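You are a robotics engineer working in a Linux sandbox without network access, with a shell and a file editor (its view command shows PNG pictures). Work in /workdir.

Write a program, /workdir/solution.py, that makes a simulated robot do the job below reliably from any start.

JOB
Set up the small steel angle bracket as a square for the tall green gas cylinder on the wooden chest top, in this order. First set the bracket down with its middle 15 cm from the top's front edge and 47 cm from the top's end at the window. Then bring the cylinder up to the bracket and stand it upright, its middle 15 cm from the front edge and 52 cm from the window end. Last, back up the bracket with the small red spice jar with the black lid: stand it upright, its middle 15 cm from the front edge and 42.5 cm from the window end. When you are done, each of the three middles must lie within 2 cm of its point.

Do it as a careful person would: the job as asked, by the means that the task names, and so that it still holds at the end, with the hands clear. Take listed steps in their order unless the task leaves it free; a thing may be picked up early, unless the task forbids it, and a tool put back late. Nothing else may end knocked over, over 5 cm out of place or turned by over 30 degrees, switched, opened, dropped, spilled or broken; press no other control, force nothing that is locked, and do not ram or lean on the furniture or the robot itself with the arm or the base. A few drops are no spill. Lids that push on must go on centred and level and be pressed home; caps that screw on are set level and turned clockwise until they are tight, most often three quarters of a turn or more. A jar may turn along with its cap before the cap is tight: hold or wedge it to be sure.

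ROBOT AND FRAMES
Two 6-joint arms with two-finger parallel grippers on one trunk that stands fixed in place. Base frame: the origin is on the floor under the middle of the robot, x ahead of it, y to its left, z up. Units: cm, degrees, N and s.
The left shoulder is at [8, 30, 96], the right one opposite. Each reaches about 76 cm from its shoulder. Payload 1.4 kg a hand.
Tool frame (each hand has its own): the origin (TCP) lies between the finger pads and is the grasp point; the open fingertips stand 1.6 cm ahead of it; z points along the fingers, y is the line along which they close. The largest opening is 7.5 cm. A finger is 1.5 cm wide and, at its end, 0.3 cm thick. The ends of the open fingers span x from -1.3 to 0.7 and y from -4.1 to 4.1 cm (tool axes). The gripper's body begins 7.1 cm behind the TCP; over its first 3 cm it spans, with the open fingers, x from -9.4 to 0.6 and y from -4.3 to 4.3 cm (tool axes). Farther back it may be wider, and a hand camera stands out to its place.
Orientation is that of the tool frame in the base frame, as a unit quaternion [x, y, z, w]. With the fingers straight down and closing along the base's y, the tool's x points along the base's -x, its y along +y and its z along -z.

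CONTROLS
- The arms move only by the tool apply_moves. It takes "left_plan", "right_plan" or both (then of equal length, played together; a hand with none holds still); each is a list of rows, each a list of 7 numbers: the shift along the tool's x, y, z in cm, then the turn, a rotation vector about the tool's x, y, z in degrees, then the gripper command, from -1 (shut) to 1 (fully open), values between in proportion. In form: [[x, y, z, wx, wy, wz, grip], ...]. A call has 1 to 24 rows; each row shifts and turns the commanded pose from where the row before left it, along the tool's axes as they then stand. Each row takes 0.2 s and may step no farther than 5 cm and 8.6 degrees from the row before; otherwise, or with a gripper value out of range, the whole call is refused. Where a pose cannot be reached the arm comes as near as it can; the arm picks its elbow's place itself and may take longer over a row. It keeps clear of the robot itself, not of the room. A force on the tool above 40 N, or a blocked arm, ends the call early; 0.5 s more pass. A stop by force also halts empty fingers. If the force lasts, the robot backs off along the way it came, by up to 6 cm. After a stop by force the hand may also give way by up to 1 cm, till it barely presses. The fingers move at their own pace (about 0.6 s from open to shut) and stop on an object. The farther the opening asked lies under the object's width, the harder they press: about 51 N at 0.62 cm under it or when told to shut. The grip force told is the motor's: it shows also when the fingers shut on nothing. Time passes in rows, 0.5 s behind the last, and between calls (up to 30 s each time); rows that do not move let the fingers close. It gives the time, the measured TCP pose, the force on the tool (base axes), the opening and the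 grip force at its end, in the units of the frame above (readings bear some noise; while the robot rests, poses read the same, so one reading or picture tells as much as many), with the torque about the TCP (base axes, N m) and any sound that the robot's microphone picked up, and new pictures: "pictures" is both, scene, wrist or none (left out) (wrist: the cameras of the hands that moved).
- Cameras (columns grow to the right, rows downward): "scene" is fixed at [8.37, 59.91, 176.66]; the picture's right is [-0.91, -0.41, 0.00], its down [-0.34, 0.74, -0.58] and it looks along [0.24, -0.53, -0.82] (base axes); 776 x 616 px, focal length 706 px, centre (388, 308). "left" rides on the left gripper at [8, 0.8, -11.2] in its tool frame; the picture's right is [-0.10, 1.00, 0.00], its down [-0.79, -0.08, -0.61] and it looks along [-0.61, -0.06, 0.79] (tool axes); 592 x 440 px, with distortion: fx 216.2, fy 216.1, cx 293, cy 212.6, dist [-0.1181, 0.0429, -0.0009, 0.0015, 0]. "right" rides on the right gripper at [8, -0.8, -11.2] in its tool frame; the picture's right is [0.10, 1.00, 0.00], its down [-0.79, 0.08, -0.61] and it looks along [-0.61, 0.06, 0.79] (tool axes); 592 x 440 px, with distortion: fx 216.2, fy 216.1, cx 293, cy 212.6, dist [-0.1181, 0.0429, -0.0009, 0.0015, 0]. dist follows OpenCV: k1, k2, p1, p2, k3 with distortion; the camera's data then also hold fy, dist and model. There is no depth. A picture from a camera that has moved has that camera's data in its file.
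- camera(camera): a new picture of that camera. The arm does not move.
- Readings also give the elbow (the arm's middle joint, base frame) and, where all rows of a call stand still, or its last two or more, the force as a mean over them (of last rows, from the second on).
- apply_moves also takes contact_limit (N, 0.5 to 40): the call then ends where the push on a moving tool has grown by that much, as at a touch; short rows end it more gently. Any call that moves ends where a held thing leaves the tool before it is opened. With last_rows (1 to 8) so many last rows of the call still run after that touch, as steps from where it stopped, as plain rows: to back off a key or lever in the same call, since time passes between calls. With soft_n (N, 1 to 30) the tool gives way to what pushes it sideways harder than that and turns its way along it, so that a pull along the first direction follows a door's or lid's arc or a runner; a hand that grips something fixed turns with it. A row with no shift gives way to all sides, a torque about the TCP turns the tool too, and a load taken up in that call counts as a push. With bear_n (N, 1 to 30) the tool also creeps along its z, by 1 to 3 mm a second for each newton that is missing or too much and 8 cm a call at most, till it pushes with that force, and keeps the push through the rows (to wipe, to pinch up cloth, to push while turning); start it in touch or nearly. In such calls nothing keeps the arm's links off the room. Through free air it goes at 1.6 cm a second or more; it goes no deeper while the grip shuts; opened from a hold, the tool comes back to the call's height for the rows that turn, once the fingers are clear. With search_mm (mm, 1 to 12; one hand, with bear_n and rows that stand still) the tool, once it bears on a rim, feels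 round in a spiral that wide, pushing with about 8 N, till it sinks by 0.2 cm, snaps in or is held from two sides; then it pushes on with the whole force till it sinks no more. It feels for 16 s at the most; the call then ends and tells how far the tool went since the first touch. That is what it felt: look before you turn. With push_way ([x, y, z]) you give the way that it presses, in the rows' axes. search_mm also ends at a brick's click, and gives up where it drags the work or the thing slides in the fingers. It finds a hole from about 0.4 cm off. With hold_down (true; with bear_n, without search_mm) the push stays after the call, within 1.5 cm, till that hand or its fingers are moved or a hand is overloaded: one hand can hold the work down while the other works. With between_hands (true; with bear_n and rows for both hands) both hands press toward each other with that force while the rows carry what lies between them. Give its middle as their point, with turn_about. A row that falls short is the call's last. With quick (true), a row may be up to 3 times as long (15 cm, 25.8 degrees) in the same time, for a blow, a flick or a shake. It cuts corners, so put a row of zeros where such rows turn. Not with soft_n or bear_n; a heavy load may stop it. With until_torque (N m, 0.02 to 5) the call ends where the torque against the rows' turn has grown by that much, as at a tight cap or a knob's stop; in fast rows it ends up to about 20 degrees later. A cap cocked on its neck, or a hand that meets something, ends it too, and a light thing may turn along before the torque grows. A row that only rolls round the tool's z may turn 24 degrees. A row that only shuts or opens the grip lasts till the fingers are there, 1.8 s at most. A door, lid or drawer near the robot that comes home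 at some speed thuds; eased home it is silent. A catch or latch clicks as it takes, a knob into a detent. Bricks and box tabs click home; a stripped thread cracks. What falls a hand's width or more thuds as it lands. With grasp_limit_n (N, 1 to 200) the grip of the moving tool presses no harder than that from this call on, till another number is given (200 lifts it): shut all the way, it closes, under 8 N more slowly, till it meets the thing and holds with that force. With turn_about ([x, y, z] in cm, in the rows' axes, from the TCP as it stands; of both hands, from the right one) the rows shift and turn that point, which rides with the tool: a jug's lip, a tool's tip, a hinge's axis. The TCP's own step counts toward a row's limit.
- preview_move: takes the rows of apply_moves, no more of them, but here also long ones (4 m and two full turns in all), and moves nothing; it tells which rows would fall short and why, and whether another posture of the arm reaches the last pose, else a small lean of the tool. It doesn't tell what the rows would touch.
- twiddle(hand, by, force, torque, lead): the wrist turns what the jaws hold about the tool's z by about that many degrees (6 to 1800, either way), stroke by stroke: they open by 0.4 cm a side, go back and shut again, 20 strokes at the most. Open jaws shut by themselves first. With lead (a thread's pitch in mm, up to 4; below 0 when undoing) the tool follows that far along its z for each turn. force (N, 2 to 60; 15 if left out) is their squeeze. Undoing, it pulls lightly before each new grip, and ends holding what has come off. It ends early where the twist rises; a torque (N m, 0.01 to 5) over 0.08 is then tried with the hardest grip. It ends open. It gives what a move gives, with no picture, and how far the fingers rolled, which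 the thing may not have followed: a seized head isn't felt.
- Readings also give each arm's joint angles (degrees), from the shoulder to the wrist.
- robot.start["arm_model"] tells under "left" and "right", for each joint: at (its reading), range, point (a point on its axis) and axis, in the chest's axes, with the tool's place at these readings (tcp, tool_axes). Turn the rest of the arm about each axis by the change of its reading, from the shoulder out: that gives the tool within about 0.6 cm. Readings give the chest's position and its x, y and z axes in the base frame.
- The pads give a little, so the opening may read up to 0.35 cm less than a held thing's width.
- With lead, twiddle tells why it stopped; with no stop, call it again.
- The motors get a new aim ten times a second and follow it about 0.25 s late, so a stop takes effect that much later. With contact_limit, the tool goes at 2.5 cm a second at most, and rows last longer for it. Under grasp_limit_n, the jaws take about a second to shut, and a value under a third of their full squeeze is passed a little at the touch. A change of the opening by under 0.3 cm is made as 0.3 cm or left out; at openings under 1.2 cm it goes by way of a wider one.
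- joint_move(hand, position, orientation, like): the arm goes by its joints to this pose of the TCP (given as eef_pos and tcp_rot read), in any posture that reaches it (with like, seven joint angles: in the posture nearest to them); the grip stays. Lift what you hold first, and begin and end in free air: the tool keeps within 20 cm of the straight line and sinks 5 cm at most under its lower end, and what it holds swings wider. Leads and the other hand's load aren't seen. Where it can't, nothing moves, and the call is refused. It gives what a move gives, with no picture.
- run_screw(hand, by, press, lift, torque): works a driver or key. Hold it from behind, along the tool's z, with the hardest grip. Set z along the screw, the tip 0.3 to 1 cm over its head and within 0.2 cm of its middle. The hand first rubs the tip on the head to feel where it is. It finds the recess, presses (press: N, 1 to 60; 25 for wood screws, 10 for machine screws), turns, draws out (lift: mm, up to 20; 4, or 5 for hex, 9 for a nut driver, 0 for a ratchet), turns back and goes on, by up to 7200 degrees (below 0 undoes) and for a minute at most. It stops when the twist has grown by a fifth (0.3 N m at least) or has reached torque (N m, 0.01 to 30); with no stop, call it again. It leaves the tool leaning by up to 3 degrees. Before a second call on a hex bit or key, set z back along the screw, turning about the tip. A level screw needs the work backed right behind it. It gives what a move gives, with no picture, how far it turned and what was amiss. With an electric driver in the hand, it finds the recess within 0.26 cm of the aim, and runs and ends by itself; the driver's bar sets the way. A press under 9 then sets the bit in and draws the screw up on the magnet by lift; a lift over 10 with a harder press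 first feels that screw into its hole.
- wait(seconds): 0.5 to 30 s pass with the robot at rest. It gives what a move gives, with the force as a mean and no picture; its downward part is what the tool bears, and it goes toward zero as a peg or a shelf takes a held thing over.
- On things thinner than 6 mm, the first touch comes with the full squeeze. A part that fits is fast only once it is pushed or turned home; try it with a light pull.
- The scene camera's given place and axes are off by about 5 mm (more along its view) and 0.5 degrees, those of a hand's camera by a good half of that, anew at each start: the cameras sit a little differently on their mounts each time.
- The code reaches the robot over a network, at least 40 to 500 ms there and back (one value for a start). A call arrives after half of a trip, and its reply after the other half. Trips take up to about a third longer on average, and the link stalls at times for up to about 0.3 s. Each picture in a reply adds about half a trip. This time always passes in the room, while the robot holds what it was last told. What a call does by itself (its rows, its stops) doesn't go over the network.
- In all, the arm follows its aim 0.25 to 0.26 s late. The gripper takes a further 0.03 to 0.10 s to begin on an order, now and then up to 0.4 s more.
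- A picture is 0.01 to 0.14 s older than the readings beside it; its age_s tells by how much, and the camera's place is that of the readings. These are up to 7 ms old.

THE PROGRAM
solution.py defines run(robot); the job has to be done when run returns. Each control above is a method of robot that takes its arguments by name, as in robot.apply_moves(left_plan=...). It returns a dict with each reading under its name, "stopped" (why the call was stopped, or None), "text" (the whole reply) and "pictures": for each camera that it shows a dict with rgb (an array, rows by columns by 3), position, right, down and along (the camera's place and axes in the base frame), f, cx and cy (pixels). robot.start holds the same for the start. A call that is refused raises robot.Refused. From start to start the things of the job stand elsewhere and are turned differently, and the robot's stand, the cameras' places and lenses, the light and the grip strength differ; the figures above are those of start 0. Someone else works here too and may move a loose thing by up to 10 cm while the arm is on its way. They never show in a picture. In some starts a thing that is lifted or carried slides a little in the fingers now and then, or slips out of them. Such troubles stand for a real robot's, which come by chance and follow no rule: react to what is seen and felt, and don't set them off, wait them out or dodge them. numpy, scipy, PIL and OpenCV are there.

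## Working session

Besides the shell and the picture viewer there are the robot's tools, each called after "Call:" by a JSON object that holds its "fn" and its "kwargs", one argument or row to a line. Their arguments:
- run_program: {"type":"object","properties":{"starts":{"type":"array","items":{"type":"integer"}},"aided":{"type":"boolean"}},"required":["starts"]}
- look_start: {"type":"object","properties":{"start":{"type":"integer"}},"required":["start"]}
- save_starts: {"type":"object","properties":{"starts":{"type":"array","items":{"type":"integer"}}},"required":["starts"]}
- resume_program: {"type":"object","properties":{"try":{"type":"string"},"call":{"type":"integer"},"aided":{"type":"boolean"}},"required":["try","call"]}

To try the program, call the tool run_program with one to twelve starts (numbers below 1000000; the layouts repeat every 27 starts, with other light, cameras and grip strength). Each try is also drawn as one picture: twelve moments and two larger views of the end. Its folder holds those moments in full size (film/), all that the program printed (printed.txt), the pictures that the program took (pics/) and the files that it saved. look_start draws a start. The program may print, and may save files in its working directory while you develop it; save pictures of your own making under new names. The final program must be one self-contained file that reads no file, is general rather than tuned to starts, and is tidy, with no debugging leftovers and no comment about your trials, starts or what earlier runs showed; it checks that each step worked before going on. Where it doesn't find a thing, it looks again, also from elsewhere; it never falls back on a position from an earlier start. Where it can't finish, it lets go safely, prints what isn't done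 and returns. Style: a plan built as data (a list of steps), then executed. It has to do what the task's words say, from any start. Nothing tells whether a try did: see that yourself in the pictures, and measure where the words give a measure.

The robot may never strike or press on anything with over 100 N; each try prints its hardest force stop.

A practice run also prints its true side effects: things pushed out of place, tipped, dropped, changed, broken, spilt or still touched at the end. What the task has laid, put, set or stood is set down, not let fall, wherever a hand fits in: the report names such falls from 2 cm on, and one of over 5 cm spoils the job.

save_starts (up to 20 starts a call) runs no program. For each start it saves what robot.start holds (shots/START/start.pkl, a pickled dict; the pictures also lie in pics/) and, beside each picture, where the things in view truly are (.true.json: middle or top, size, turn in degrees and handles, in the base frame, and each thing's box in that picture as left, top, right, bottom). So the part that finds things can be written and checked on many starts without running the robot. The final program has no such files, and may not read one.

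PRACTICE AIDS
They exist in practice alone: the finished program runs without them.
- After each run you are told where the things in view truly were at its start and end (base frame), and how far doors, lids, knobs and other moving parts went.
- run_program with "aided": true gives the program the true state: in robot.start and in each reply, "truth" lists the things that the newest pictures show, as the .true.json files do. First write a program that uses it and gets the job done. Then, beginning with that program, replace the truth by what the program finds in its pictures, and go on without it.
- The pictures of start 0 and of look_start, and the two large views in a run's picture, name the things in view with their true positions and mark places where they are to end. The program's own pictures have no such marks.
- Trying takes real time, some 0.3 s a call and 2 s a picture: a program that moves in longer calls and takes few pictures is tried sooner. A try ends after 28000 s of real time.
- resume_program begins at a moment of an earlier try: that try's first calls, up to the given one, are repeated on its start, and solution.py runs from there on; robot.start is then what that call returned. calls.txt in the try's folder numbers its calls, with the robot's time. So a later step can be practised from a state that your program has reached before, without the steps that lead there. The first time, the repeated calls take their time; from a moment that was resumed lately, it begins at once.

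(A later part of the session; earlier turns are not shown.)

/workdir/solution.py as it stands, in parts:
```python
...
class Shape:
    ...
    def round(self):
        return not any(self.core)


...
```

Call:
{"fn": "run_program", "kwargs": {
  "starts": [3001,3002,3003,3004,3005,3006,3007,3008,3009,3010,3011,3012]
}}

```text
start 3001: the program ran to its end; ended at 134 s after 71 calls; force stops 0; side effects: none; picture: runs/024_start3001/film.png
truly, at the start (base frame, cm): angle bracket middle [44.4, -10.9, 90.0], turned 99.0 degrees; canning chest top top [55.0, 0.0, 88.5], turned -90.0 degrees; soda gas cylinder middle [49.4, 20.9, 98.2], turned 180.0 degrees; paprika jar middle [49.4, -15.7, 92.2], turned -172.0 degrees; spare wooden knob middle [45.7, 28.0, 89.8], turned 90.0 degrees; right canning chest top drawer middle [48.3, -25.0, 69.3], slid to 0.0 (shut 0.0, open 17.5); left canning chest top drawer middle [48.3, 25.0, 69.3], slid to 0.0 (shut 0.0, open 17.5)
truly, at the end (base frame, cm): angle bracket middle [52.8, -3.7, 90.0], turned 89.0 degrees; canning chest top top [55.0, 0.0, 88.5], turned -90.0 degrees; soda gas cylinder middle [52.8, 1.7, 98.2], turned 160.0 degrees; paprika jar middle [53.2, -8.4, 92.2], turned -166.0 degrees; spare wooden knob middle [45.7, 28.0, 89.8], turned 90.0 degrees; right canning chest top drawer middle [48.3, -25.0, 69.3], slid to 0.0 (shut 0.0, open 17.5); left canning chest top drawer middle [48.3, 25.0, 69.3], slid to 0.0 (shut 0.0, open 17.5)
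truly, parts that move: right canning chest top drawer slides from 0 (shut) to 175 (open) mm: 0 at the start, 0 to 0 on the way, 0 at the end; left canning chest top drawer slides from 0 (shut) to 175 (open) mm: 0 at the start, 0 to 0 on the way, 0 at the end
Done: the bracket, the cylinder and the jar stand at their points.

start 3002: the program ran to its end; ended at 149 s after 76 calls; force stops 0; side effects: none; picture: runs/024_start3002/film.png
truly, at the start (base frame, cm): angle bracket middle [51.1, -15.6, 90.0], turned 32.0 degrees; canning chest top top [60.0, -5.0, 88.5], turned -90.0 degrees; soda gas cylinder middle [55.6, 10.4, 98.2], turned 88.0 degrees; paprika jar middle [55.1, -23.3, 92.2], turned -171.0 degrees; spare wooden knob middle [55.0, 23.0, 89.8], turned 90.0 degrees; right canning chest top drawer middle [53.3, -30.0, 69.3], slid to 0.0 (shut 0.0, open 17.5); left canning chest top drawer middle [53.3, 20.0, 69.3], slid to 0.0 (shut 0.0, open 17.5)
truly, at the end (base frame, cm): angle bracket middle [58.0, -8.9, 90.0], turned -2.0 degrees; soda gas cylinder middle [58.2, -4.5, 98.2], turned 76.0 degrees; paprika jar middle [58.4, -13.1, 92.2], turned -130.0 degrees; spare wooden knob middle [55.0, 23.0, 89.8], turned 90.0 degrees
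truly, parts that move: right canning chest top drawer slides from 0 (shut) to 175 (open) mm: 0 at the start, 0 to 0 on the way, 0 at the end; left canning chest top drawer slides from 0 (shut) to 175 (open) mm: 0 at the start, 0 to 0 on the way, 0 at the end
Trying again: the angle bracket is not where it was.
Done: the bracket, the cylinder and the jar stand at their points.

start 3003: the program ran to its end; ended at 144 s after 79 calls; force stops 0; side effects: none; picture: runs/024_start3003/film.png
truly, at the start (base frame, cm): angle bracket middle [43.6, -16.5, 90.0], turned 74.0 degrees; canning chest top top [50.0, -5.0, 88.5], turned -90.0 degrees; soda gas cylinder middle [49.4, 8.3, 98.2], turned -96.0 degrees; paprika jar middle [45.2, -23.9, 92.2], turned -1.0 degrees; spare wooden knob middle [41.1, 23.0, 89.8], turned 90.0 degrees; left canning chest top drawer middle [43.3, 20.0, 69.3], slid to 0.0 (shut 0.0, open 17.5); right canning chest top drawer middle [43.3, -30.0, 69.3], slid to 0.0 (shut 0.0, open 17.5)
truly, at the end (base frame, cm): angle bracket middle [48.0, -8.8, 90.0], turned 2.0 degrees; canning chest top top [50.0, -5.0, 88.5], turned -90.0 degrees; soda gas cylinder middle [47.5, -4.0, 98.2], turned -108.0 degrees; paprika jar middle [48.2, -13.3, 92.2], turned 12.0 degrees; spare wooden knob middle [41.1, 23.0, 89.8], turned 90.0 degrees; right canning chest top drawer middle [43.3, -30.0, 69.3], slid to 0.0 (shut 0.0, open 17.5); left canning chest top drawer middle [43.3, 20.0, 69.3], slid to 0.0 (shut 0.0, open 17.5)
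truly, parts that move: left canning chest top drawer slides from 0 (shut) to 175 (open) mm: 0 at the start, 0 to 0 on the way, 0 at the end; right canning chest top drawer slides from 0 (shut) to 175 (open) mm: 0 at the start, 0 to 0 on the way, 0 at the end
Trying again: the angle bracket is not where it was.
Done: the bracket, the cylinder and the jar stand at their points.

start 3004: the program ran to its end; ended at 155 s after 73 calls; force stops 0; side effects: none; picture: runs/024_start3004/film.png
truly, at the start (base frame, cm): angle bracket middle [39.8, -17.1, 90.0], turned -140.0 degrees; canning chest top top [50.0, -5.0, 88.5], turned -90.0 degrees; soda gas cylinder middle [43.6, 18.0, 98.2], turned 95.0 degrees; paprika jar middle [45.2, -26.3, 92.2], turned 81.0 degrees; spare wooden knob middle [43.0, 25.0, 89.8], turned 90.0 degrees; right canning chest top drawer middle [43.3, -30.0, 69.3], slid to 0.0 (shut 0.0, open 17.5); left canning chest top drawer middle [43.3, 20.0, 69.3], slid to 0.0 (shut 0.0, open 17.5)
truly, at the end (base frame, cm): angle bracket middle [47.5, -8.6, 90.0], turned -179.0 degrees; canning chest top top [50.0, -5.0, 88.5], turned -90.0 degrees; soda gas cylinder middle [48.1, -4.0, 98.2], turned 73.0 degrees; paprika jar middle [48.1, -13.2, 92.2], turned 97.0 degrees; spare wooden knob middle [43.0, 25.0, 89.8], turned 90.0 degrees; right canning chest top drawer middle [43.3, -30.0, 69.3], slid to 0.0 (shut 0.0, open 17.5); left canning chest top drawer middle [43.3, 20.0, 69.3], slid to 0.0 (shut 0.0, open 17.5)
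truly, parts that move: right canning chest top drawer slides from 0 (shut) to 175 (open) mm: 0 at the start, 0 to 0 on the way, 0 at the end; left canning chest top drawer slides from 0 (shut) to 175 (open) mm: 0 at the start, 0 to 0 on the way, 0 at the end
Done: the bracket, the cylinder and the jar stand at their points.

start 3005: the program ran to its end; ended at 130 s after 71 calls; force stops 0; side effects: none; picture: runs/024_start3005/film.png
truly, at the start (base frame, cm): angle bracket middle [48.5, -14.1, 90.0], turned -15.0 degrees; canning chest top top [55.0, 0.0, 88.5], turned -90.0 degrees; soda gas cylinder middle [54.6, 13.8, 98.2], turned -6.0 degrees; paprika jar middle [50.7, -19.9, 92.2], turned -98.0 degrees; spare wooden knob middle [46.0, 28.0, 89.8], turned 90.0 degrees; right canning chest top drawer middle [48.3, -25.0, 69.3], slid to 0.0 (shut 0.0, open 17.5); left canning chest top drawer middle [48.3, 25.0, 69.3], slid to 0.0 (shut 0.0, open 17.5)
truly, at the end (base frame, cm): angle bracket middle [53.1, -4.0, 90.0], turned 0.0 degrees; canning chest top top [55.0, 0.0, 88.5], turned -90.0 degrees; soda gas cylinder middle [53.2, 0.7, 98.2], turned -20.0 degrees; paprika jar middle [53.2, -8.6, 92.2], turned -86.0 degrees; spare wooden knob middle [46.0, 28.0, 89.8], turned 90.0 degrees; right canning chest top drawer middle [48.3, -25.0, 69.3], slid to 0.0 (shut 0.0, open 17.5); left canning chest top drawer middle [48.3, 25.0, 69.3], slid to 0.0 (shut 0.0, open 17.5)
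truly, parts that move: right canning chest top drawer slides from 0 (shut) to 175 (open) mm: 0 at the start, 0 to 0 on the way, 0 at the end; left canning chest top drawer slides from 0 (shut) to 175 (open) mm: 0 at the start, 0 to 0 on the way, 0 at the end
Done: the bracket, the cylinder and the jar stand at their points.

start 3006: the program ran to its end; ended at 128 s after 69 calls; force stops 0; side effects: none; picture: runs/024_start3006/film.png
truly, at the start (base frame, cm): angle bracket middle [41.4, -6.3, 90.0], turned -87.0 degrees; canning chest top top [50.0, 5.0, 88.5], turned -90.0 degrees; soda gas cylinder middle [45.9, 21.7, 98.2], turned 85.0 degrees; paprika jar middle [43.3, -12.5, 92.2], turned 102.0 degrees; spare wooden knob middle [44.8, 33.0, 89.8], turned 90.0 degrees; left canning chest top drawer middle [43.3, 30.0, 69.3], slid to 0.0 (shut 0.0, open 17.5); right canning chest top drawer middle [43.3, -20.0, 69.3], slid to 0.0 (shut 0.0, open 17.5)
truly, at the end (base frame, cm): angle bracket middle [47.8, 1.2, 90.0], turned -90.0 degrees; canning chest top top [50.0, 5.0, 88.5], turned -90.0 degrees; soda gas cylinder middle [48.3, 6.3, 98.2], turned 69.0 degrees; paprika jar middle [48.3, -3.4, 92.2], turned 110.0 degrees; spare wooden knob middle [44.8, 33.0, 89.8], turned 90.0 degrees; left canning chest top drawer middle [43.3, 30.0, 69.3], slid to 0.0 (shut 0.0, open 17.5); right canning chest top drawer middle [43.3, -20.0, 69.3], slid to 0.0 (shut 0.0, open 17.5)
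truly, parts that move: left canning chest top drawer slides from 0 (shut) to 175 (open) mm: 0 at the start, 0 to 0 on the way, 0 at the end; right canning chest top drawer slides from 0 (shut) to 175 (open) mm: 0 at the start, 0 to 0 on the way, 0 at the end
Done: the bracket, the cylinder and the jar stand at their points.

start 3007: the program ran to its end; ended at 130 s after 69 calls; force stops 0; side effects: none; picture: runs/024_start3007/film.png
truly, at the start (base frame, cm): angle bracket middle [43.1, -19.4, 90.0], turned -97.0 degrees; canning chest top top [50.0, -5.0, 88.5], turned -90.0 degrees; soda gas cylinder middle [46.4, 13.1, 98.2], turned 100.0 degrees; paprika jar middle [44.9, -26.5, 92.2], turned -87.0 degrees; spare wooden knob middle [43.0, 21.4, 89.8], turned 90.0 degrees; left canning chest top drawer middle [43.3, 20.0, 69.3], slid to 0.0 (shut 0.0, open 17.5); right canning chest top drawer middle [43.3, -30.0, 69.3], slid to 0.0 (shut 0.0, open 17.5)
truly, at the end (base frame, cm): angle bracket middle [47.5, -8.8, 90.0], turned -90.0 degrees; canning chest top top [50.0, -5.0, 88.5], turned -90.0 degrees; soda gas cylinder middle [47.9, -3.9, 98.2], turned 83.0 degrees; paprika jar middle [48.1, -13.4, 92.2], turned -101.0 degrees; spare wooden knob middle [43.0, 21.4, 89.8], turned 90.0 degrees; right canning chest top drawer middle [43.3, -30.0, 69.3], slid to 0.0 (shut 0.0, open 17.5); left canning chest top drawer middle [43.3, 20.0, 69.3], slid to 0.0 (shut 0.0, open 17.5)
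truly, parts that move: left canning chest top drawer slides from 0 (shut) to 175 (open) mm: 0 at the start, 0 to 0 on the way, 0 at the end; right canning chest top drawer slides from 0 (shut) to 175 (open) mm: 0 at the start, 0 to 0 on the way, 0 at the end
Done: the bracket, the cylinder and the jar stand at their points.

start 3008: the program ran to its end; ended at 151 s after 76 calls; force stops 0; side effects: none; picture: runs/024_start3008/film.png
truly, at the start (base frame, cm): angle bracket middle [39.4, -9.7, 90.0], turned -12.0 degrees; canning chest top top [50.0, 5.0, 88.5], turned -90.0 degrees; soda gas cylinder middle [44.8, 26.6, 98.2], turned 89.0 degrees; paprika jar middle [42.8, -16.0, 92.2], turned 90.0 degrees; spare wooden knob middle [40.8, 33.0, 89.8], turned 90.0 degrees; right canning chest top drawer middle [43.3, -20.0, 69.3], slid to 0.0 (shut 0.0, open 17.5); left canning chest top drawer middle [43.3, 30.0, 69.3], slid to 0.0 (shut 0.0, open 17.5)
truly, at the end (base frame, cm): angle bracket middle [48.2, 1.0, 90.0], turned 1.0 degrees; canning chest top top [50.0, 5.0, 88.5], turned -90.0 degrees; soda gas cylinder middle [48.3, 6.1, 98.2], turned 64.0 degrees; paprika jar middle [48.2, -3.0, 92.2], turned 93.0 degrees; spare wooden knob middle [40.8, 33.0, 89.8], turned 90.0 degrees; left canning chest top drawer middle [43.3, 30.0, 69.3], slid to 0.0 (shut 0.0, open 17.5); right canning chest top drawer middle [43.3, -20.0, 69.3], slid to 0.0 (shut 0.0, open 17.5)
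truly, parts that move: right canning chest top drawer slides from 0 (shut) to 175 (open) mm: 0 at the start, 0 to 0 on the way, 0 at the end; left canning chest top drawer slides from 0 (shut) to 175 (open) mm: 0 at the start, 0 to 0 on the way, 0 at the end
Trying again: the spice jar is not where it was.
Done: the bracket, the cylinder and the jar stand at their points.

start 3009: the program ran to its end; ended at 147 s after 77 calls; force stops 0; side effects: none; picture: runs/024_start3009/film.png
truly, at the start (base frame, cm): angle bracket middle [49.1, -13.6, 90.0], turned 0.0 degrees; canning chest top top [55.0, 0.0, 88.5], turned -90.0 degrees; soda gas cylinder middle [50.1, 21.5, 98.2], turned 1.0 degrees; paprika jar middle [48.0, -22.9, 92.2], turned 68.0 degrees; spare wooden knob middle [48.0, 28.0, 89.8], turned 90.0 degrees; right canning chest top drawer middle [48.3, -25.0, 69.3], slid to 0.0 (shut 0.0, open 17.5); left canning chest top drawer middle [48.3, 25.0, 69.3], slid to 0.0 (shut 0.0, open 17.5)
truly, at the end (base frame, cm): angle bracket middle [53.2, -4.0, 90.0], turned -4.0 degrees; canning chest top top [55.0, 0.0, 88.5], turned -90.0 degrees; soda gas cylinder middle [53.1, 0.9, 98.2], turned -22.0 degrees; paprika jar middle [53.5, -8.1, 92.2], turned 86.0 degrees; spare wooden knob middle [48.0, 28.0, 89.8], turned 90.0 degrees; left canning chest top drawer middle [48.3, 25.0, 69.3], slid to 0.0 (shut 0.0, open 17.5); right canning chest top drawer middle [48.3, -25.0, 69.3], slid to 0.0 (shut 0.0, open 17.5)
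truly, parts that move: right canning chest top drawer slides from 0 (shut) to 175 (open) mm: 0 at the start, 0 to 0 on the way, 0 at the end; left canning chest top drawer slides from 0 (shut) to 175 (open) mm: 0 at the start, 0 to 0 on the way, 0 at the end
Done: the bracket, the cylinder and the jar stand at their points.

start 3010: the program ran to its end; ended at 128 s after 69 calls; force stops 0; side effects: none; picture: runs/024_start3010/film.png
truly, at the start (base frame, cm): angle bracket middle [48.6, -16.7, 90.0], turned 10.0 degrees; canning chest top top [55.0, -5.0, 88.5], turned -90.0 degrees; soda gas cylinder middle [50.1, 15.2, 98.2], turned 86.0 degrees; paprika jar middle [48.4, -25.4, 92.2], turned -174.0 degrees; spare wooden knob middle [48.0, 24.7, 89.8], turned 90.0 degrees; right canning chest top drawer middle [48.3, -30.0, 69.3], slid to 0.0 (shut 0.0, open 17.5); left canning chest top drawer middle [48.3, 20.0, 69.3], slid to 0.0 (shut 0.0, open 17.5)
truly, at the end (base frame, cm): angle bracket middle [53.1, -9.2, 90.0], turned -4.0 degrees; canning chest top top [55.0, -5.0, 88.5], turned -90.0 degrees; soda gas cylinder middle [53.1, -4.3, 98.2], turned 68.0 degrees; paprika jar middle [53.2, -13.4, 92.2], turned -161.0 degrees; spare wooden knob middle [48.0, 24.7, 89.8], turned 90.0 degrees; right canning chest top drawer middle [48.3, -30.0, 69.3], slid to 0.0 (shut 0.0, open 17.5); left canning chest top drawer middle [48.3, 20.0, 69.3], slid to 0.0 (shut 0.0, open 17.5)
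truly, parts that move: right canning chest top drawer slides from 0 (shut) to 175 (open) mm: 0 at the start, 0 to 0 on the way, 0 at the end; left canning chest top drawer slides from 0 (shut) to 175 (open) mm: 0 at the start, 0 to 0 on the way, 0 at the end
Done: the bracket, the cylinder and the jar stand at their points.

start 3011: the program ran to its end; ended at 161 s after 75 calls; force stops 0; side effects: none; picture: runs/024_start3011/film.png
truly, at the start (base frame, cm): angle bracket middle [39.8, -7.0, 90.0], turned 90.0 degrees; canning chest top top [50.0, 5.0, 88.5], turned -90.0 degrees; soda gas cylinder middle [44.8, 26.3, 98.2], turned -79.0 degrees; paprika jar middle [43.9, -17.6, 92.2], turned 84.0 degrees; spare wooden knob middle [40.8, 33.0, 89.8], turned 90.0 degrees; right canning chest top drawer middle [43.3, -20.0, 69.3], slid to 0.0 (shut 0.0, open 17.5); left canning chest top drawer middle [43.3, 30.0, 69.3], slid to 0.0 (shut 0.0, open 17.5)
truly, at the end (base frame, cm): angle bracket middle [47.9, 1.0, 90.0], turned 90.0 degrees; canning chest top top [50.0, 5.0, 88.5], turned -90.0 degrees; soda gas cylinder middle [48.4, 6.0, 98.2], turned -107.0 degrees; paprika jar middle [48.2, -3.4, 92.2], turned 99.0 degrees; spare wooden knob middle [40.8, 33.0, 89.8], turned 90.0 degrees; left canning chest top drawer middle [43.3, 30.0, 69.3], slid to 0.0 (shut 0.0, open 17.5); right canning chest top drawer middle [43.3, -20.0, 69.3], slid to 0.0 (shut 0.0, open 17.5)
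truly, parts that move: right canning chest top drawer slides from 0 (shut) to 175 (open) mm: 0 at the start, 0 to 0 on the way, 0 at the end; left canning chest top drawer slides from 0 (shut) to 175 (open) mm: 0 at the start, 0 to 0 on the way, 0 at the end
Done: the bracket, the cylinder and the jar stand at their points.

start 3012: the program ran to its end; ended at 124 s after 69 calls; force stops 0; side effects: none; picture: runs/024_start3012/film.png
truly, at the start (base frame, cm): angle bracket middle [45.9, -11.8, 90.0], turned 179.0 degrees; canning chest top top [55.0, 0.0, 88.5], turned -90.0 degrees; soda gas cylinder middle [50.2, 18.2, 98.2], turned -4.0 degrees; paprika jar middle [50.0, -22.7, 92.2], turned -76.0 degrees; spare wooden knob middle [46.1, 28.0, 89.8], turned 90.0 degrees; right canning chest top drawer middle [48.3, -25.0, 69.3], slid to 0.0 (shut 0.0, open 17.5); left canning chest top drawer middle [48.3, 25.0, 69.3], slid to 0.0 (shut 0.0, open 17.5)
truly, at the end (base frame, cm): angle bracket middle [52.9, -4.0, 90.0], turned 179.0 degrees; canning chest top top [55.0, 0.0, 88.5], turned -90.0 degrees; soda gas cylinder middle [53.0, 0.9, 98.2], turned -21.0 degrees; paprika jar middle [53.2, -8.5, 92.2], turned -61.0 degrees; spare wooden knob middle [46.1, 28.0, 89.8], turned 90.0 degrees; left canning chest top drawer middle [48.3, 25.0, 69.3], slid to 0.0 (shut 0.0, open 17.5); right canning chest top drawer middle [48.3, -25.0, 69.3], slid to 0.0 (shut 0.0, open 17.5)
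truly, parts that move: right canning chest top drawer slides from 0 (shut) to 175 (open) mm: 0 at the start, 0 to 0 on the way, 0 at the end; left canning chest top drawer slides from 0 (shut) to 175 (open) mm: 0 at the start, 0 to 0 on the way, 0 at the end
Done: the bracket, the cylinder and the jar stand at their points.
```

```bash
cd /workdir; md5sum solution.py runs/024_start3001/solution.py; cat runs/024_*/printed.txt | sort | uniq -c
python - <<'E'
import numpy as np
R={3001:((55,0),(52.8,-3.7),(52.8,1.7),(53.2,-8.4)),
3002:((60,-5),(58.0,-8.9),(58.2,-4.5),(58.4,-13.1)),
3003:((50,-5),(48.0,-8.8),(47.5,-4.0),(48.2,-13.3)),
3004:((50,-5),(47.5,-8.6),(48.1,-4.0),(48.1,-13.2)),
3005:((55,0),(53.1,-4.0),(53.2,0.7),(53.2,-8.6)),
3006:((50,5),(47.8,1.2),(48.3,6.3),(48.3,-3.4)),
3007:((50,-5),(47.5,-8.8),(47.9,-3.9),(48.1,-13.4)),
3008:((50,5),(48.2,1.0),(48.3,6.1),(48.2,-3.0)),
3009:((55,0),(53.2,-4.0),(53.1,0.9),(53.5,-8.1)),
3010:((55,-5),(53.1,-9.2),(53.1,-4.3),(53.2,-13.4)),
3011:((50,5),(47.9,1.0),(48.4,6.0),(48.2,-3.4)),
3012:((55,0),(52.9,-4.0),(53.0,0.9),(53.2,-8.5))}
for n,(top,*p) in R.items():
    g=np.array(top)-(17,51)+np.array([(15,47),(15,52),(15,42.5)])
    print(n,np.round(np.linalg.norm(np.array(p)-g,axis=1),2))
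E
```

```text
da99502967f8706d97510dbb773d9b16  solution.py
da99502967f8706d97510dbb773d9b16  runs/024_start3001/solution.py
     12 Done: the bracket, the cylinder and the jar stand at their points.
      2 Trying again: the angle bracket is not where it was.
      1 Trying again: the spice jar is not where it was.
3001 [0.36 0.73 0.22]
3002 [0.1  0.54 0.57]
3003 [0.2  0.5  0.28]
3004 [0.64 0.1  0.32]
3005 [0.1  0.36 0.22]
3006 [0.28 0.42 0.32]
3007 [0.54 0.14 0.14]
3008 [0.2  0.32 0.54]
3009 [0.2  0.14 0.64]
3010 [0.22 0.32 0.22]
3011 [0.1  0.4  0.22]
3012 [0.1 0.1 0.2]
```

View /workdir/runs/024_start3008/film.png

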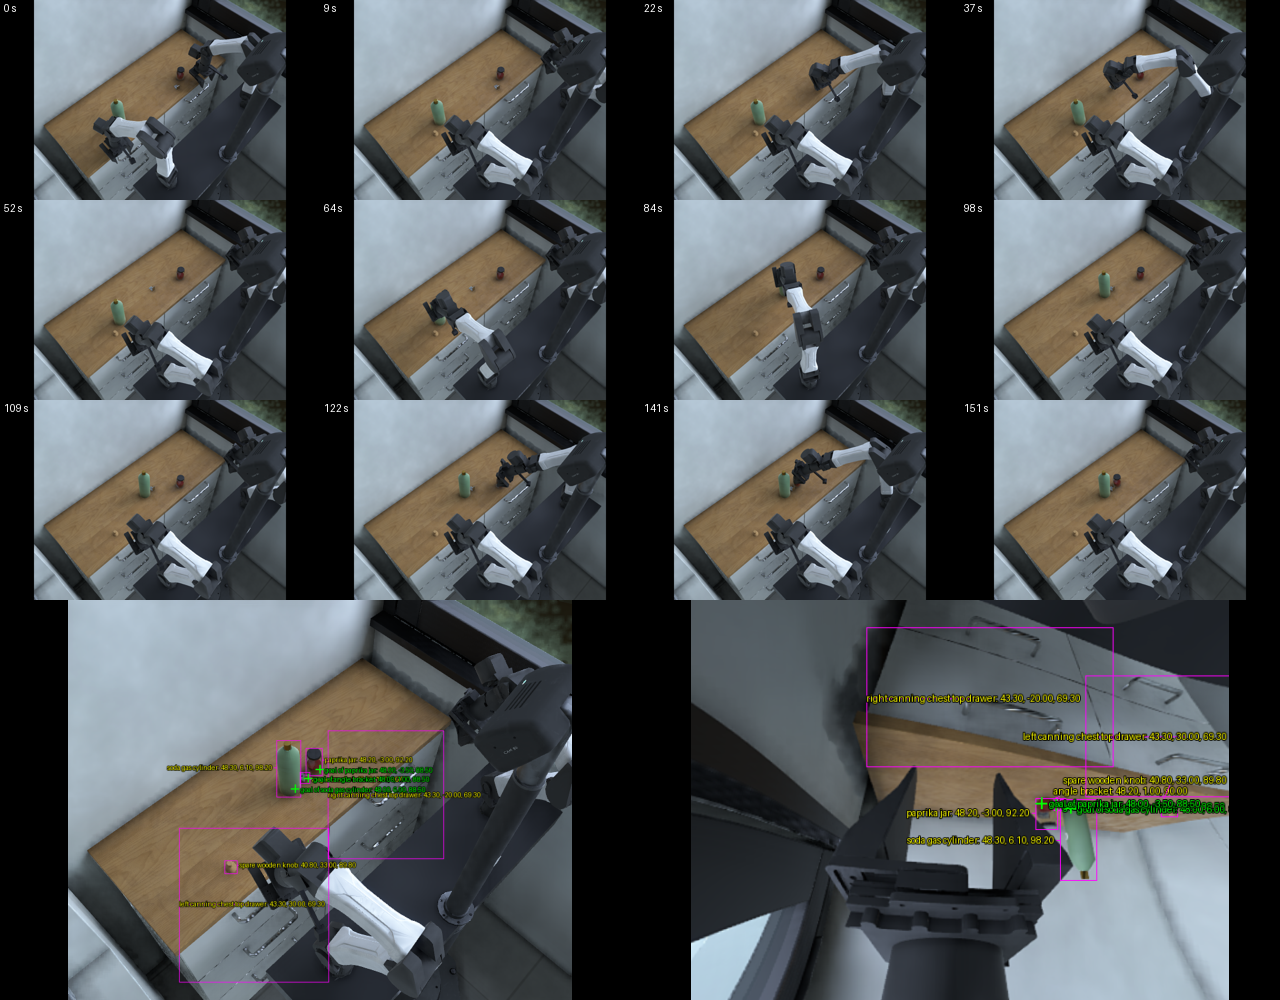

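Call:
{"fn": "run_program", "kwargs": {
  "starts": [3013,3014,3015,3016,3017,3018,3019,3020]
}}

```text
start 3013: the program ran to its end; ended at 136 s after 67 calls; force stops 0; side effects: none; picture: runs/025_start3013/film.png
truly, at the start (base frame, cm): angle bracket middle [43.7, -12.0, 90.0], turned 90.0 degrees; canning chest top top [50.0, 0.0, 88.5], turned -90.0 degrees; soda gas cylinder middle [49.6, 18.0, 98.2], turned 167.0 degrees; paprika jar middle [43.7, -20.3, 92.2], turned -1.0 degrees; spare wooden knob middle [44.7, 28.0, 89.8], turned 90.0 degrees; right canning chest top drawer middle [43.3, -25.0, 69.3], slid to 0.0 (shut 0.0, open 17.5); left canning chest top drawer middle [43.3, 25.0, 69.3], slid to 0.0 (shut 0.0, open 17.5)
truly, at the end (base frame, cm): angle bracket middle [47.9, -3.7, 90.0], turned 90.0 degrees; canning chest top top [50.0, 0.0, 88.5], turned -90.0 degrees; soda gas cylinder middle [48.1, 1.2, 98.2], turned 149.0 degrees; paprika jar middle [48.4, -8.2, 92.2], turned 14.0 degrees; spare wooden knob middle [44.7, 28.0, 89.8], turned 90.0 degrees; right canning chest top drawer middle [43.3, -25.0, 69.3], slid to 0.0 (shut 0.0, open 17.5); left canning chest top drawer middle [43.3, 25.0, 69.3], slid to 0.0 (shut 0.0, open 17.5)
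truly, parts that move: right canning chest top drawer slides from 0 (shut) to 175 (open) mm: 0 at the start, 0 to 0 on the way, 0 at the end; left canning chest top drawer slides from 0 (shut) to 175 (open) mm: 0 at the start, 0 to 0 on the way, 0 at the end
Done: the bracket, the cylinder and the jar stand at their points.

start 3014: the program ran to its end; ended at 162 s after 73 calls; force stops 0; side effects: none; picture: runs/025_start3014/film.png
truly, at the start (base frame, cm): angle bracket middle [52.0, -12.4, 90.0], turned -115.0 degrees; canning chest top top [60.0, 0.0, 88.5], turned -90.0 degrees; soda gas cylinder middle [54.4, 14.4, 98.2], turned -85.0 degrees; paprika jar middle [53.8, -22.6, 92.2], turned -102.0 degrees; spare wooden knob middle [51.1, 28.0, 89.8], turned 90.0 degrees; right canning chest top drawer middle [53.3, -25.0, 69.3], slid to 0.0 (shut 0.0, open 17.5); left canning chest top drawer middle [53.3, 25.0, 69.3], slid to 0.0 (shut 0.0, open 17.5)
truly, at the end (base frame, cm): angle bracket middle [57.9, -3.9, 90.0], turned -75.0 degrees; soda gas cylinder middle [58.1, 1.5, 98.2], turned -97.0 degrees; paprika jar middle [58.0, -8.2, 92.2], turned -73.0 degrees; spare wooden knob middle [51.1, 28.0, 89.8], turned 90.0 degrees
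truly, parts that move: right canning chest top drawer slides from 0 (shut) to 175 (open) mm: 0 at the start, 0 to 0 on the way, 0 at the end; left canning chest top drawer slides from 0 (shut) to 175 (open) mm: 0 at the start, 0 to 0 on the way, 0 at the end
Done: the bracket, the cylinder and the jar stand at their points.

start 3015: the program ran to its end; ended at 144 s after 73 calls; force stops 0; side effects: none; picture: runs/025_start3015/film.png
truly, at the start (base frame, cm): angle bracket middle [40.0, -17.0, 90.0], turned 90.0 degrees; canning chest top top [50.0, -5.0, 88.5], turned -90.0 degrees; soda gas cylinder middle [43.7, 13.7, 98.2], turned 91.0 degrees; paprika jar middle [43.7, -23.1, 92.2], turned -160.0 degrees; spare wooden knob middle [41.0, 23.0, 89.8], turned 90.0 degrees; right canning chest top drawer middle [43.3, -30.0, 69.3], slid to 0.0 (shut 0.0, open 17.5); left canning chest top drawer middle [43.3, 20.0, 69.3], slid to 0.0 (shut 0.0, open 17.5)
truly, at the end (base frame, cm): angle bracket middle [47.9, -9.1, 90.0], turned 90.0 degrees; canning chest top top [50.0, -5.0, 88.5], turned -90.0 degrees; soda gas cylinder middle [48.0, -3.9, 98.2], turned 75.0 degrees; paprika jar middle [48.3, -13.2, 92.2], turned -119.0 degrees; spare wooden knob middle [41.0, 23.0, 89.8], turned 90.0 degrees; right canning chest top drawer middle [43.3, -30.0, 69.3], slid to 0.0 (shut 0.0, open 17.5); left canning chest top drawer middle [43.3, 20.0, 69.3], slid to 0.0 (shut 0.0, open 17.5)
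truly, parts that move: right canning chest top drawer slides from 0 (shut) to 175 (open) mm: 0 at the start, 0 to 0 on the way, 0 at the end; left canning chest top drawer slides from 0 (shut) to 175 (open) mm: 0 at the start, 0 to 0 on the way, 0 at the end
Done: the bracket, the cylinder and the jar stand at their points.

start 3016: the program ran to its end; ended at 134 s after 74 calls; force stops 0; side effects: none; picture: runs/025_start3016/film.png
truly, at the start (base frame, cm): angle bracket middle [46.6, -16.0, 90.0], turned -159.0 degrees; canning chest top top [55.0, -5.0, 88.5], turned -90.0 degrees; soda gas cylinder middle [53.2, 16.4, 98.2], turned -84.0 degrees; paprika jar middle [49.6, -27.1, 92.2], turned -167.0 degrees; spare wooden knob middle [49.7, 23.0, 89.8], turned 90.0 degrees; right canning chest top drawer middle [48.3, -30.0, 69.3], slid to 0.0 (shut 0.0, open 17.5); left canning chest top drawer middle [48.3, 20.0, 69.3], slid to 0.0 (shut 0.0, open 17.5)
truly, at the end (base frame, cm): angle bracket middle [52.7, -8.9, 90.0], turned -178.0 degrees; canning chest top top [55.0, -5.0, 88.5], turned -90.0 degrees; soda gas cylinder middle [53.1, -4.4, 98.2], turned -105.0 degrees; paprika jar middle [53.4, -13.3, 92.2], turned -137.0 degrees; spare wooden knob middle [49.7, 23.0, 89.8], turned 90.0 degrees; right canning chest top drawer middle [48.3, -30.0, 69.3], slid to 0.0 (shut 0.0, open 17.5); left canning chest top drawer middle [48.3, 20.0, 69.3], slid to 0.0 (shut 0.0, open 17.5)
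truly, parts that move: right canning chest top drawer slides from 0 (shut) to 175 (open) mm: 0 at the start, 0 to 0 on the way, 0 at the end; left canning chest top drawer slides from 0 (shut) to 175 (open) mm: 0 at the start, 0 to 0 on the way, 0 at the end
Done: the bracket, the cylinder and the jar stand at their points.

start 3017: the program ran to its end; ended at 172 s after 81 calls; force stops 0; side effects: none; picture: runs/025_start3017/film.png
truly, at the start (base frame, cm): angle bracket middle [46.1, -7.0, 90.0], turned 90.0 degrees; canning chest top top [55.0, 5.0, 88.5], turned -90.0 degrees; soda gas cylinder middle [48.8, 18.4, 98.2], turned -86.0 degrees; paprika jar middle [51.1, -13.1, 92.2], turned 65.0 degrees; spare wooden knob middle [47.1, 33.0, 89.8], turned 90.0 degrees; left canning chest top drawer middle [48.3, 30.0, 69.3], slid to 0.0 (shut 0.0, open 17.5); right canning chest top drawer middle [48.3, -20.0, 69.3], slid to 0.0 (shut 0.0, open 17.5)
truly, at the end (base frame, cm): angle bracket middle [53.2, 1.5, 90.0], turned 90.0 degrees; canning chest top top [55.0, 5.0, 88.5], turned -90.0 degrees; soda gas cylinder middle [53.0, 6.7, 98.2], turned -98.0 degrees; paprika jar middle [53.1, -3.1, 92.2], turned 74.0 degrees; spare wooden knob middle [47.1, 33.0, 89.8], turned 90.0 degrees; left canning chest top drawer middle [48.3, 30.0, 69.3], slid to 0.0 (shut 0.0, open 17.5); right canning chest top drawer middle [48.3, -20.0, 69.3], slid to 0.0 (shut 0.0, open 17.5)
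truly, parts that move: left canning chest top drawer slides from 0 (shut) to 175 (open) mm: 0 at the start, 0 to 0 on the way, 0 at the end; right canning chest top drawer slides from 0 (shut) to 175 (open) mm: 0 at the start, 0 to 0 on the way, 0 at the end
Trying again: the angle bracket is not where it was.
Done: the bracket, the cylinder and the jar stand at their points.

start 3018: the program ran to its end; ended at 143 s after 73 calls; force stops 0; side effects: none; picture: runs/025_start3018/film.png
truly, at the start (base frame, cm): angle bracket middle [47.0, -12.6, 90.0], turned -3.0 degrees; canning chest top top [55.0, 0.0, 88.5], turned -90.0 degrees; soda gas cylinder middle [48.6, 14.9, 98.2], turned -172.0 degrees; paprika jar middle [47.7, -20.3, 92.2], turned -19.0 degrees; spare wooden knob middle [48.0, 26.7, 89.8], turned 90.0 degrees; right canning chest top drawer middle [48.3, -25.0, 69.3], slid to 0.0 (shut 0.0, open 17.5); left canning chest top drawer middle [48.3, 25.0, 69.3], slid to 0.0 (shut 0.0, open 17.5)
truly, at the end (base frame, cm): angle bracket middle [53.1, -3.8, 90.0], turned 1.0 degrees; canning chest top top [55.0, 0.0, 88.5], turned -90.0 degrees; soda gas cylinder middle [53.2, 0.9, 98.2], turned 175.0 degrees; paprika jar middle [53.1, -8.2, 92.2], turned 1.0 degrees; spare wooden knob middle [48.0, 26.7, 89.8], turned 90.0 degrees; left canning chest top drawer middle [48.3, 25.0, 69.3], slid to 0.0 (shut 0.0, open 17.5); right canning chest top drawer middle [48.3, -25.0, 69.3], slid to 0.0 (shut 0.0, open 17.5)
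truly, parts that move: right canning chest top drawer slides from 0 (shut) to 175 (open) mm: 0 at the start, 0 to 0 on the way, 0 at the end; left canning chest top drawer slides from 0 (shut) to 175 (open) mm: 0 at the start, 0 to 0 on the way, 0 at the end
Done: the bracket, the cylinder and the jar stand at their points.

start 3019: the program ran to its end; ended at 169 s after 78 calls; force stops 0; side effects: none; picture: runs/025_start3019/film.png
truly, at the start (base frame, cm): angle bracket middle [45.5, -7.0, 90.0], turned 90.0 degrees; canning chest top top [55.0, 5.0, 88.5], turned -90.0 degrees; soda gas cylinder middle [47.2, 18.6, 98.2], turned -94.0 degrees; paprika jar middle [47.6, -12.9, 92.2], turned -97.0 degrees; spare wooden knob middle [46.5, 33.0, 89.8], turned 90.0 degrees; left canning chest top drawer middle [48.3, 30.0, 69.3], slid to 0.0 (shut 0.0, open 17.5); right canning chest top drawer middle [48.3, -20.0, 69.3], slid to 0.0 (shut 0.0, open 17.5)
truly, at the end (base frame, cm): angle bracket middle [52.8, 0.6, 90.0], turned 179.0 degrees; canning chest top top [55.0, 5.0, 88.5], turned -90.0 degrees; soda gas cylinder middle [53.0, 5.8, 98.2], turned -106.0 degrees; paprika jar middle [53.1, -3.0, 92.2], turned -74.0 degrees; spare wooden knob middle [46.5, 33.0, 89.8], turned 90.0 degrees; left canning chest top drawer middle [48.3, 30.0, 69.3], slid to 0.0 (shut 0.0, open 17.5); right canning chest top drawer middle [48.3, -20.0, 69.3], slid to 0.0 (shut 0.0, open 17.5)
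truly, parts that move: left canning chest top drawer slides from 0 (shut) to 175 (open) mm: 0 at the start, 0 to 0 on the way, 0 at the end; right canning chest top drawer slides from 0 (shut) to 175 (open) mm: 0 at the start, 0 to 0 on the way, 0 at the end; first loggia window handle turns from 0 (shut) to 88 (open) degrees: 0 at the start, 0 to 0 on the way, 0 at the end
Done: the bracket, the cylinder and the jar stand at their points.

start 3020: the program ran to its end; ended at 179 s after 93 calls; force stops 0; side effects: none; picture: runs/025_start3020/film.png
truly, at the start (base frame, cm): angle bracket middle [40.7, -17.0, 90.0], turned 90.0 degrees; canning chest top top [50.0, -5.0, 88.5], turned -90.0 degrees; soda gas cylinder middle [43.7, 13.6, 98.2], turned 168.0 degrees; paprika jar middle [44.4, -24.3, 92.2], turned 9.0 degrees; spare wooden knob middle [41.7, 23.0, 89.8], turned 90.0 degrees; right canning chest top drawer middle [43.3, -30.0, 69.3], slid to 0.0 (shut 0.0, open 17.5); left canning chest top drawer middle [43.3, 20.0, 69.3], slid to 0.0 (shut 0.0, open 17.5)
truly, at the end (base frame, cm): angle bracket middle [47.8, -9.0, 90.0], turned 90.0 degrees; canning chest top top [50.0, -5.0, 88.5], turned -90.0 degrees; soda gas cylinder middle [47.6, -4.0, 98.2], turned 165.0 degrees; paprika jar middle [48.3, -13.6, 92.2], turned 23.0 degrees; spare wooden knob middle [41.7, 23.0, 89.8], turned 90.0 degrees; right canning chest top drawer middle [43.3, -30.0, 69.3], slid to 0.0 (shut 0.0, open 17.5); left canning chest top drawer middle [43.3, 20.0, 69.3], slid to 0.0 (shut 0.0, open 17.5)
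truly, parts that move: right canning chest top drawer slides from 0 (shut) to 175 (open) mm: 0 at the start, 0 to 0 on the way, 0 at the end; left canning chest top drawer slides from 0 (shut) to 175 (open) mm: 0 at the start, 0 to 0 on the way, 0 at the end
Trying again: the angle bracket is not where it was.
Trying again: the left hand was stopped: stopped in row 7 (left hand): the held thing left the tool; the commanded pose is now the measured one.
Done: the bracket, the cylinder and the jar stand at their points.
```

Call:
{"fn": "run_program", "kwargs": {
  "starts": [3021,3022,3023,3024,3025,3026,3027]
}}

```text
start 3021: the program ran to its end; ended at 136 s after 71 calls; force stops 0; side effects: none; picture: runs/026_start3021/film.png
truly, at the start (base frame, cm): angle bracket middle [53.5, -17.0, 90.0], turned 90.0 degrees; canning chest top top [60.0, -5.0, 88.5], turned -90.0 degrees; soda gas cylinder middle [60.5, 16.6, 98.2], turned 171.0 degrees; paprika jar middle [55.2, -27.3, 92.2], turned -61.0 degrees; spare wooden knob middle [54.5, 23.0, 89.8], turned 90.0 degrees; right canning chest top drawer middle [53.3, -30.0, 69.3], slid to 0.0 (shut 0.0, open 17.5); left canning chest top drawer middle [53.3, 20.0, 69.3], slid to 0.0 (shut 0.0, open 17.5)
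truly, at the end (base frame, cm): angle bracket middle [57.9, -8.6, 90.0], turned 89.0 degrees; soda gas cylinder middle [58.2, -3.7, 98.2], turned 151.0 degrees; paprika jar middle [58.2, -12.9, 92.2], turned -16.0 degrees; spare wooden knob middle [54.5, 23.0, 89.8], turned 90.0 degrees
truly, parts that move: right canning chest top drawer slides from 0 (shut) to 175 (open) mm: 0 at the start, 0 to 0 on the way, 0 at the end; left canning chest top drawer slides from 0 (shut) to 175 (open) mm: 0 at the start, 0 to 0 on the way, 0 at the end
Done: the bracket, the cylinder and the jar stand at their points.

start 3022: the program ran to its end; ended at 140 s after 71 calls; force stops 0; side effects: none; picture: runs/026_start3022/film.png
truly, at the start (base frame, cm): angle bracket middle [45.5, -18.3, 90.0], turned -6.0 degrees; canning chest top top [55.0, -5.0, 88.5], turned -90.0 degrees; soda gas cylinder middle [48.7, 13.2, 98.2], turned -172.0 degrees; paprika jar middle [47.6, -26.0, 92.2], turned 90.0 degrees; spare wooden knob middle [45.6, 23.0, 89.8], turned 90.0 degrees; right canning chest top drawer middle [48.3, -30.0, 69.3], slid to 0.0 (shut 0.0, open 17.5); left canning chest top drawer middle [48.3, 20.0, 69.3], slid to 0.0 (shut 0.0, open 17.5)
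truly, at the end (base frame, cm): angle bracket middle [53.4, -8.8, 90.0], turned 0.0 degrees; canning chest top top [55.0, -5.0, 88.5], turned -90.0 degrees; soda gas cylinder middle [53.3, -4.3, 98.2], turned 173.0 degrees; paprika jar middle [53.4, -13.3, 92.2], turned 119.0 degrees; spare wooden knob middle [45.6, 23.0, 89.8], turned 90.0 degrees; right canning chest top drawer middle [48.3, -30.0, 69.3], slid to 0.0 (shut 0.0, open 17.5); left canning chest top drawer middle [48.3, 20.0, 69.3], slid to 0.0 (shut 0.0, open 17.5)
truly, parts that move: right canning chest top drawer slides from 0 (shut) to 175 (open) mm: 0 at the start, 0 to 0 on the way, 0 at the end; left canning chest top drawer slides from 0 (shut) to 175 (open) mm: 0 at the start, 0 to 0 on the way, 0 at the end
Done: the bracket, the cylinder and the jar stand at their points.

start 3023: the program ran to its end; ended at 135 s after 71 calls; force stops 0; side effects: none; picture: runs/026_start3023/film.png
truly, at the start (base frame, cm): angle bracket middle [46.7, -11.9, 90.0], turned 12.0 degrees; canning chest top top [55.0, 0.0, 88.5], turned -90.0 degrees; soda gas cylinder middle [52.0, 18.8, 98.2], turned 90.0 degrees; paprika jar middle [48.9, -17.5, 92.2], turned -162.0 degrees; spare wooden knob middle [48.0, 29.8, 89.8], turned 90.0 degrees; left canning chest top drawer middle [48.3, 25.0, 69.3], slid to 0.0 (shut 0.0, open 17.5); right canning chest top drawer middle [48.3, -25.0, 69.3], slid to 0.0 (shut 0.0, open 17.5)
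truly, at the end (base frame, cm): angle bracket middle [53.3, -3.7, 90.0], turned 4.0 degrees; canning chest top top [55.0, 0.0, 88.5], turned -90.0 degrees; soda gas cylinder middle [53.2, 1.0, 98.2], turned 71.0 degrees; paprika jar middle [53.3, -8.4, 92.2], turned -153.0 degrees; spare wooden knob middle [48.0, 29.8, 89.8], turned 90.0 degrees; left canning chest top drawer middle [48.3, 25.0, 69.3], slid to 0.0 (shut 0.0, open 17.5); right canning chest top drawer middle [48.3, -25.0, 69.3], slid to 0.0 (shut 0.0, open 17.5)
truly, parts that move: left canning chest top drawer slides from 0 (shut) to 175 (open) mm: 0 at the start, 0 to 0 on the way, 0 at the end; right canning chest top drawer slides from 0 (shut) to 175 (open) mm: 0 at the start, 0 to 0 on the way, 0 at the end
Done: the bracket, the cylinder and the jar stand at their points.

start 3024: the program ran to its end; ended at 142 s after 75 calls; force stops 0; side effects: none; picture: runs/026_start3024/film.png
truly, at the start (base frame, cm): angle bracket middle [42.0, -10.2, 90.0], turned 90.0 degrees; canning chest top top [50.0, 0.0, 88.5], turned -90.0 degrees; soda gas cylinder middle [44.1, 12.8, 98.2], turned -96.0 degrees; paprika jar middle [44.7, -17.5, 92.2], turned -19.0 degrees; spare wooden knob middle [43.0, 29.8, 89.8], turned 90.0 degrees; right canning chest top drawer middle [43.3, -25.0, 69.3], slid to 0.0 (shut 0.0, open 17.5); left canning chest top drawer middle [43.3, 25.0, 69.3], slid to 0.0 (shut 0.0, open 17.5)
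truly, at the end (base frame, cm): angle bracket middle [47.9, -3.9, 90.0], turned 90.0 degrees; canning chest top top [50.0, 0.0, 88.5], turned -90.0 degrees; soda gas cylinder middle [48.1, 1.6, 98.2], turned -107.0 degrees; paprika jar middle [48.3, -8.3, 92.2], turned 7.0 degrees; spare wooden knob middle [43.0, 29.8, 89.8], turned 90.0 degrees; left canning chest top drawer middle [43.3, 25.0, 69.3], slid to 0.0 (shut 0.0, open 17.5); right canning chest top drawer middle [43.3, -25.0, 69.3], slid to 0.0 (shut 0.0, open 17.5)
truly, parts that move: right canning chest top drawer slides from 0 (shut) to 175 (open) mm: 0 at the start, 0 to 0 on the way, 0 at the end; left canning chest top drawer slides from 0 (shut) to 175 (open) mm: 0 at the start, 0 to 0 on the way, 0 at the end
Done: the bracket, the cylinder and the jar stand at their points.

start 3025: the program ran to its end; ended at 146 s after 75 calls; force stops 0; side effects: none; picture: runs/026_start3025/film.png
truly, at the start (base frame, cm): angle bracket middle [47.0, -13.6, 90.0], turned 90.0 degrees; canning chest top top [55.0, 0.0, 88.5], turned -90.0 degrees; soda gas cylinder middle [50.6, 12.3, 98.2], turned -77.0 degrees; paprika jar middle [51.5, -19.4, 92.2], turned -92.0 degrees; spare wooden knob middle [48.0, 26.4, 89.8], turned 90.0 degrees; right canning chest top drawer middle [48.3, -25.0, 69.3], slid to 0.0 (shut 0.0, open 17.5); left canning chest top drawer middle [48.3, 25.0, 69.3], slid to 0.0 (shut 0.0, open 17.5)
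truly, at the end (base frame, cm): angle bracket middle [52.8, -3.8, 90.0], turned 90.0 degrees; canning chest top top [55.0, 0.0, 88.5], turned -90.0 degrees; soda gas cylinder middle [53.0, 1.1, 98.2], turned -88.0 degrees; paprika jar middle [53.3, -8.3, 92.2], turned -66.0 degrees; spare wooden knob middle [48.0, 26.4, 89.8], turned 90.0 degrees; left canning chest top drawer middle [48.3, 25.0, 69.3], slid to 0.0 (shut 0.0, open 17.5); right canning chest top drawer middle [48.3, -25.0, 69.3], slid to 0.0 (shut 0.0, open 17.5)
truly, parts that move: right canning chest top drawer slides from 0 (shut) to 175 (open) mm: 0 at the start, 0 to 0 on the way, 0 at the end; left canning chest top drawer slides from 0 (shut) to 175 (open) mm: 0 at the start, 0 to 0 on the way, 0 at the end
Done: the bracket, the cylinder and the jar stand at their points.

start 3026: the program ran to its end; ended at 168 s after 86 calls; force stops 0; side effects: none; picture: runs/026_start3026/film.png
truly, at the start (base frame, cm): angle bracket middle [42.0, -9.1, 90.0], turned -10.0 degrees; canning chest top top [50.0, 5.0, 88.5], turned -90.0 degrees; soda gas cylinder middle [44.9, 24.3, 98.2], turned -172.0 degrees; paprika jar middle [44.7, -15.5, 92.2], turned 163.0 degrees; spare wooden knob middle [40.7, 33.0, 89.8], turned 90.0 degrees; right canning chest top drawer middle [43.3, -20.0, 69.3], slid to 0.0 (shut 0.0, open 17.5); left canning chest top drawer middle [43.3, 30.0, 69.3], slid to 0.0 (shut 0.0, open 17.5)
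truly, at the end (base frame, cm): angle bracket middle [47.9, 1.0, 90.0], turned -90.0 degrees; canning chest top top [50.0, 5.0, 88.5], turned -90.0 degrees; soda gas cylinder middle [48.0, 6.0, 98.2], turned 166.0 degrees; paprika jar middle [48.4, -3.4, 92.2], turned 174.0 degrees; spare wooden knob middle [40.7, 33.0, 89.8], turned 90.0 degrees; left canning chest top drawer middle [43.3, 30.0, 69.3], slid to 0.0 (shut 0.0, open 17.5); right canning chest top drawer middle [43.3, -20.0, 69.3], slid to 0.0 (shut 0.0, open 17.5)
truly, parts that move: right canning chest top drawer slides from 0 (shut) to 175 (open) mm: 0 at the start, 0 to 0 on the way, 0 at the end; left canning chest top drawer slides from 0 (shut) to 175 (open) mm: 0 at the start, 0 to 0 on the way, 0 at the end
Trying again: the angle bracket is not where it was.
Done: the bracket, the cylinder and the jar stand at their points.

start 3027: the program ran to its end; ended at 131 s after 72 calls; force stops 0; side effects: none; picture: runs/026_start3027/film.png
truly, at the start (base frame, cm): angle bracket middle [45.5, -14.6, 90.0], turned -167.0 degrees; canning chest top top [55.0, 0.0, 88.5], turned -90.0 degrees; soda gas cylinder middle [52.0, 12.9, 98.2], turned 9.0 degrees; paprika jar middle [49.3, -22.6, 92.2], turned 179.0 degrees; spare wooden knob middle [48.0, 29.6, 89.8], turned 90.0 degrees; right canning chest top drawer middle [48.3, -25.0, 69.3], slid to 0.0 (shut 0.0, open 17.5); left canning chest top drawer middle [48.3, 25.0, 69.3], slid to 0.0 (shut 0.0, open 17.5)
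truly, at the end (base frame, cm): canning chest top top [55.0, 0.0, 88.5], turned -90.0 degrees; soda gas cylinder middle [53.1, 0.7, 98.2], turned -3.0 degrees; paprika jar middle [53.4, -8.4, 92.2], turned -166.0 degrees; spare wooden knob middle [48.0, 29.6, 89.8], turned 90.0 degrees; right canning chest top drawer middle [48.3, -25.0, 69.3], slid to 0.0 (shut 0.0, open 17.5); left canning chest top drawer middle [48.3, 25.0, 69.3], slid to 0.0 (shut 0.0, open 17.5)
truly, parts that move: right canning chest top drawer slides from 0 (shut) to 175 (open) mm: 0 at the start, 0 to 0 on the way, 0 at the end; left canning chest top drawer slides from 0 (shut) to 175 (open) mm: 0 at the start, 0 to 0 on the way, 0 at the end
Done: the bracket, the cylinder and the jar stand at their points.
```

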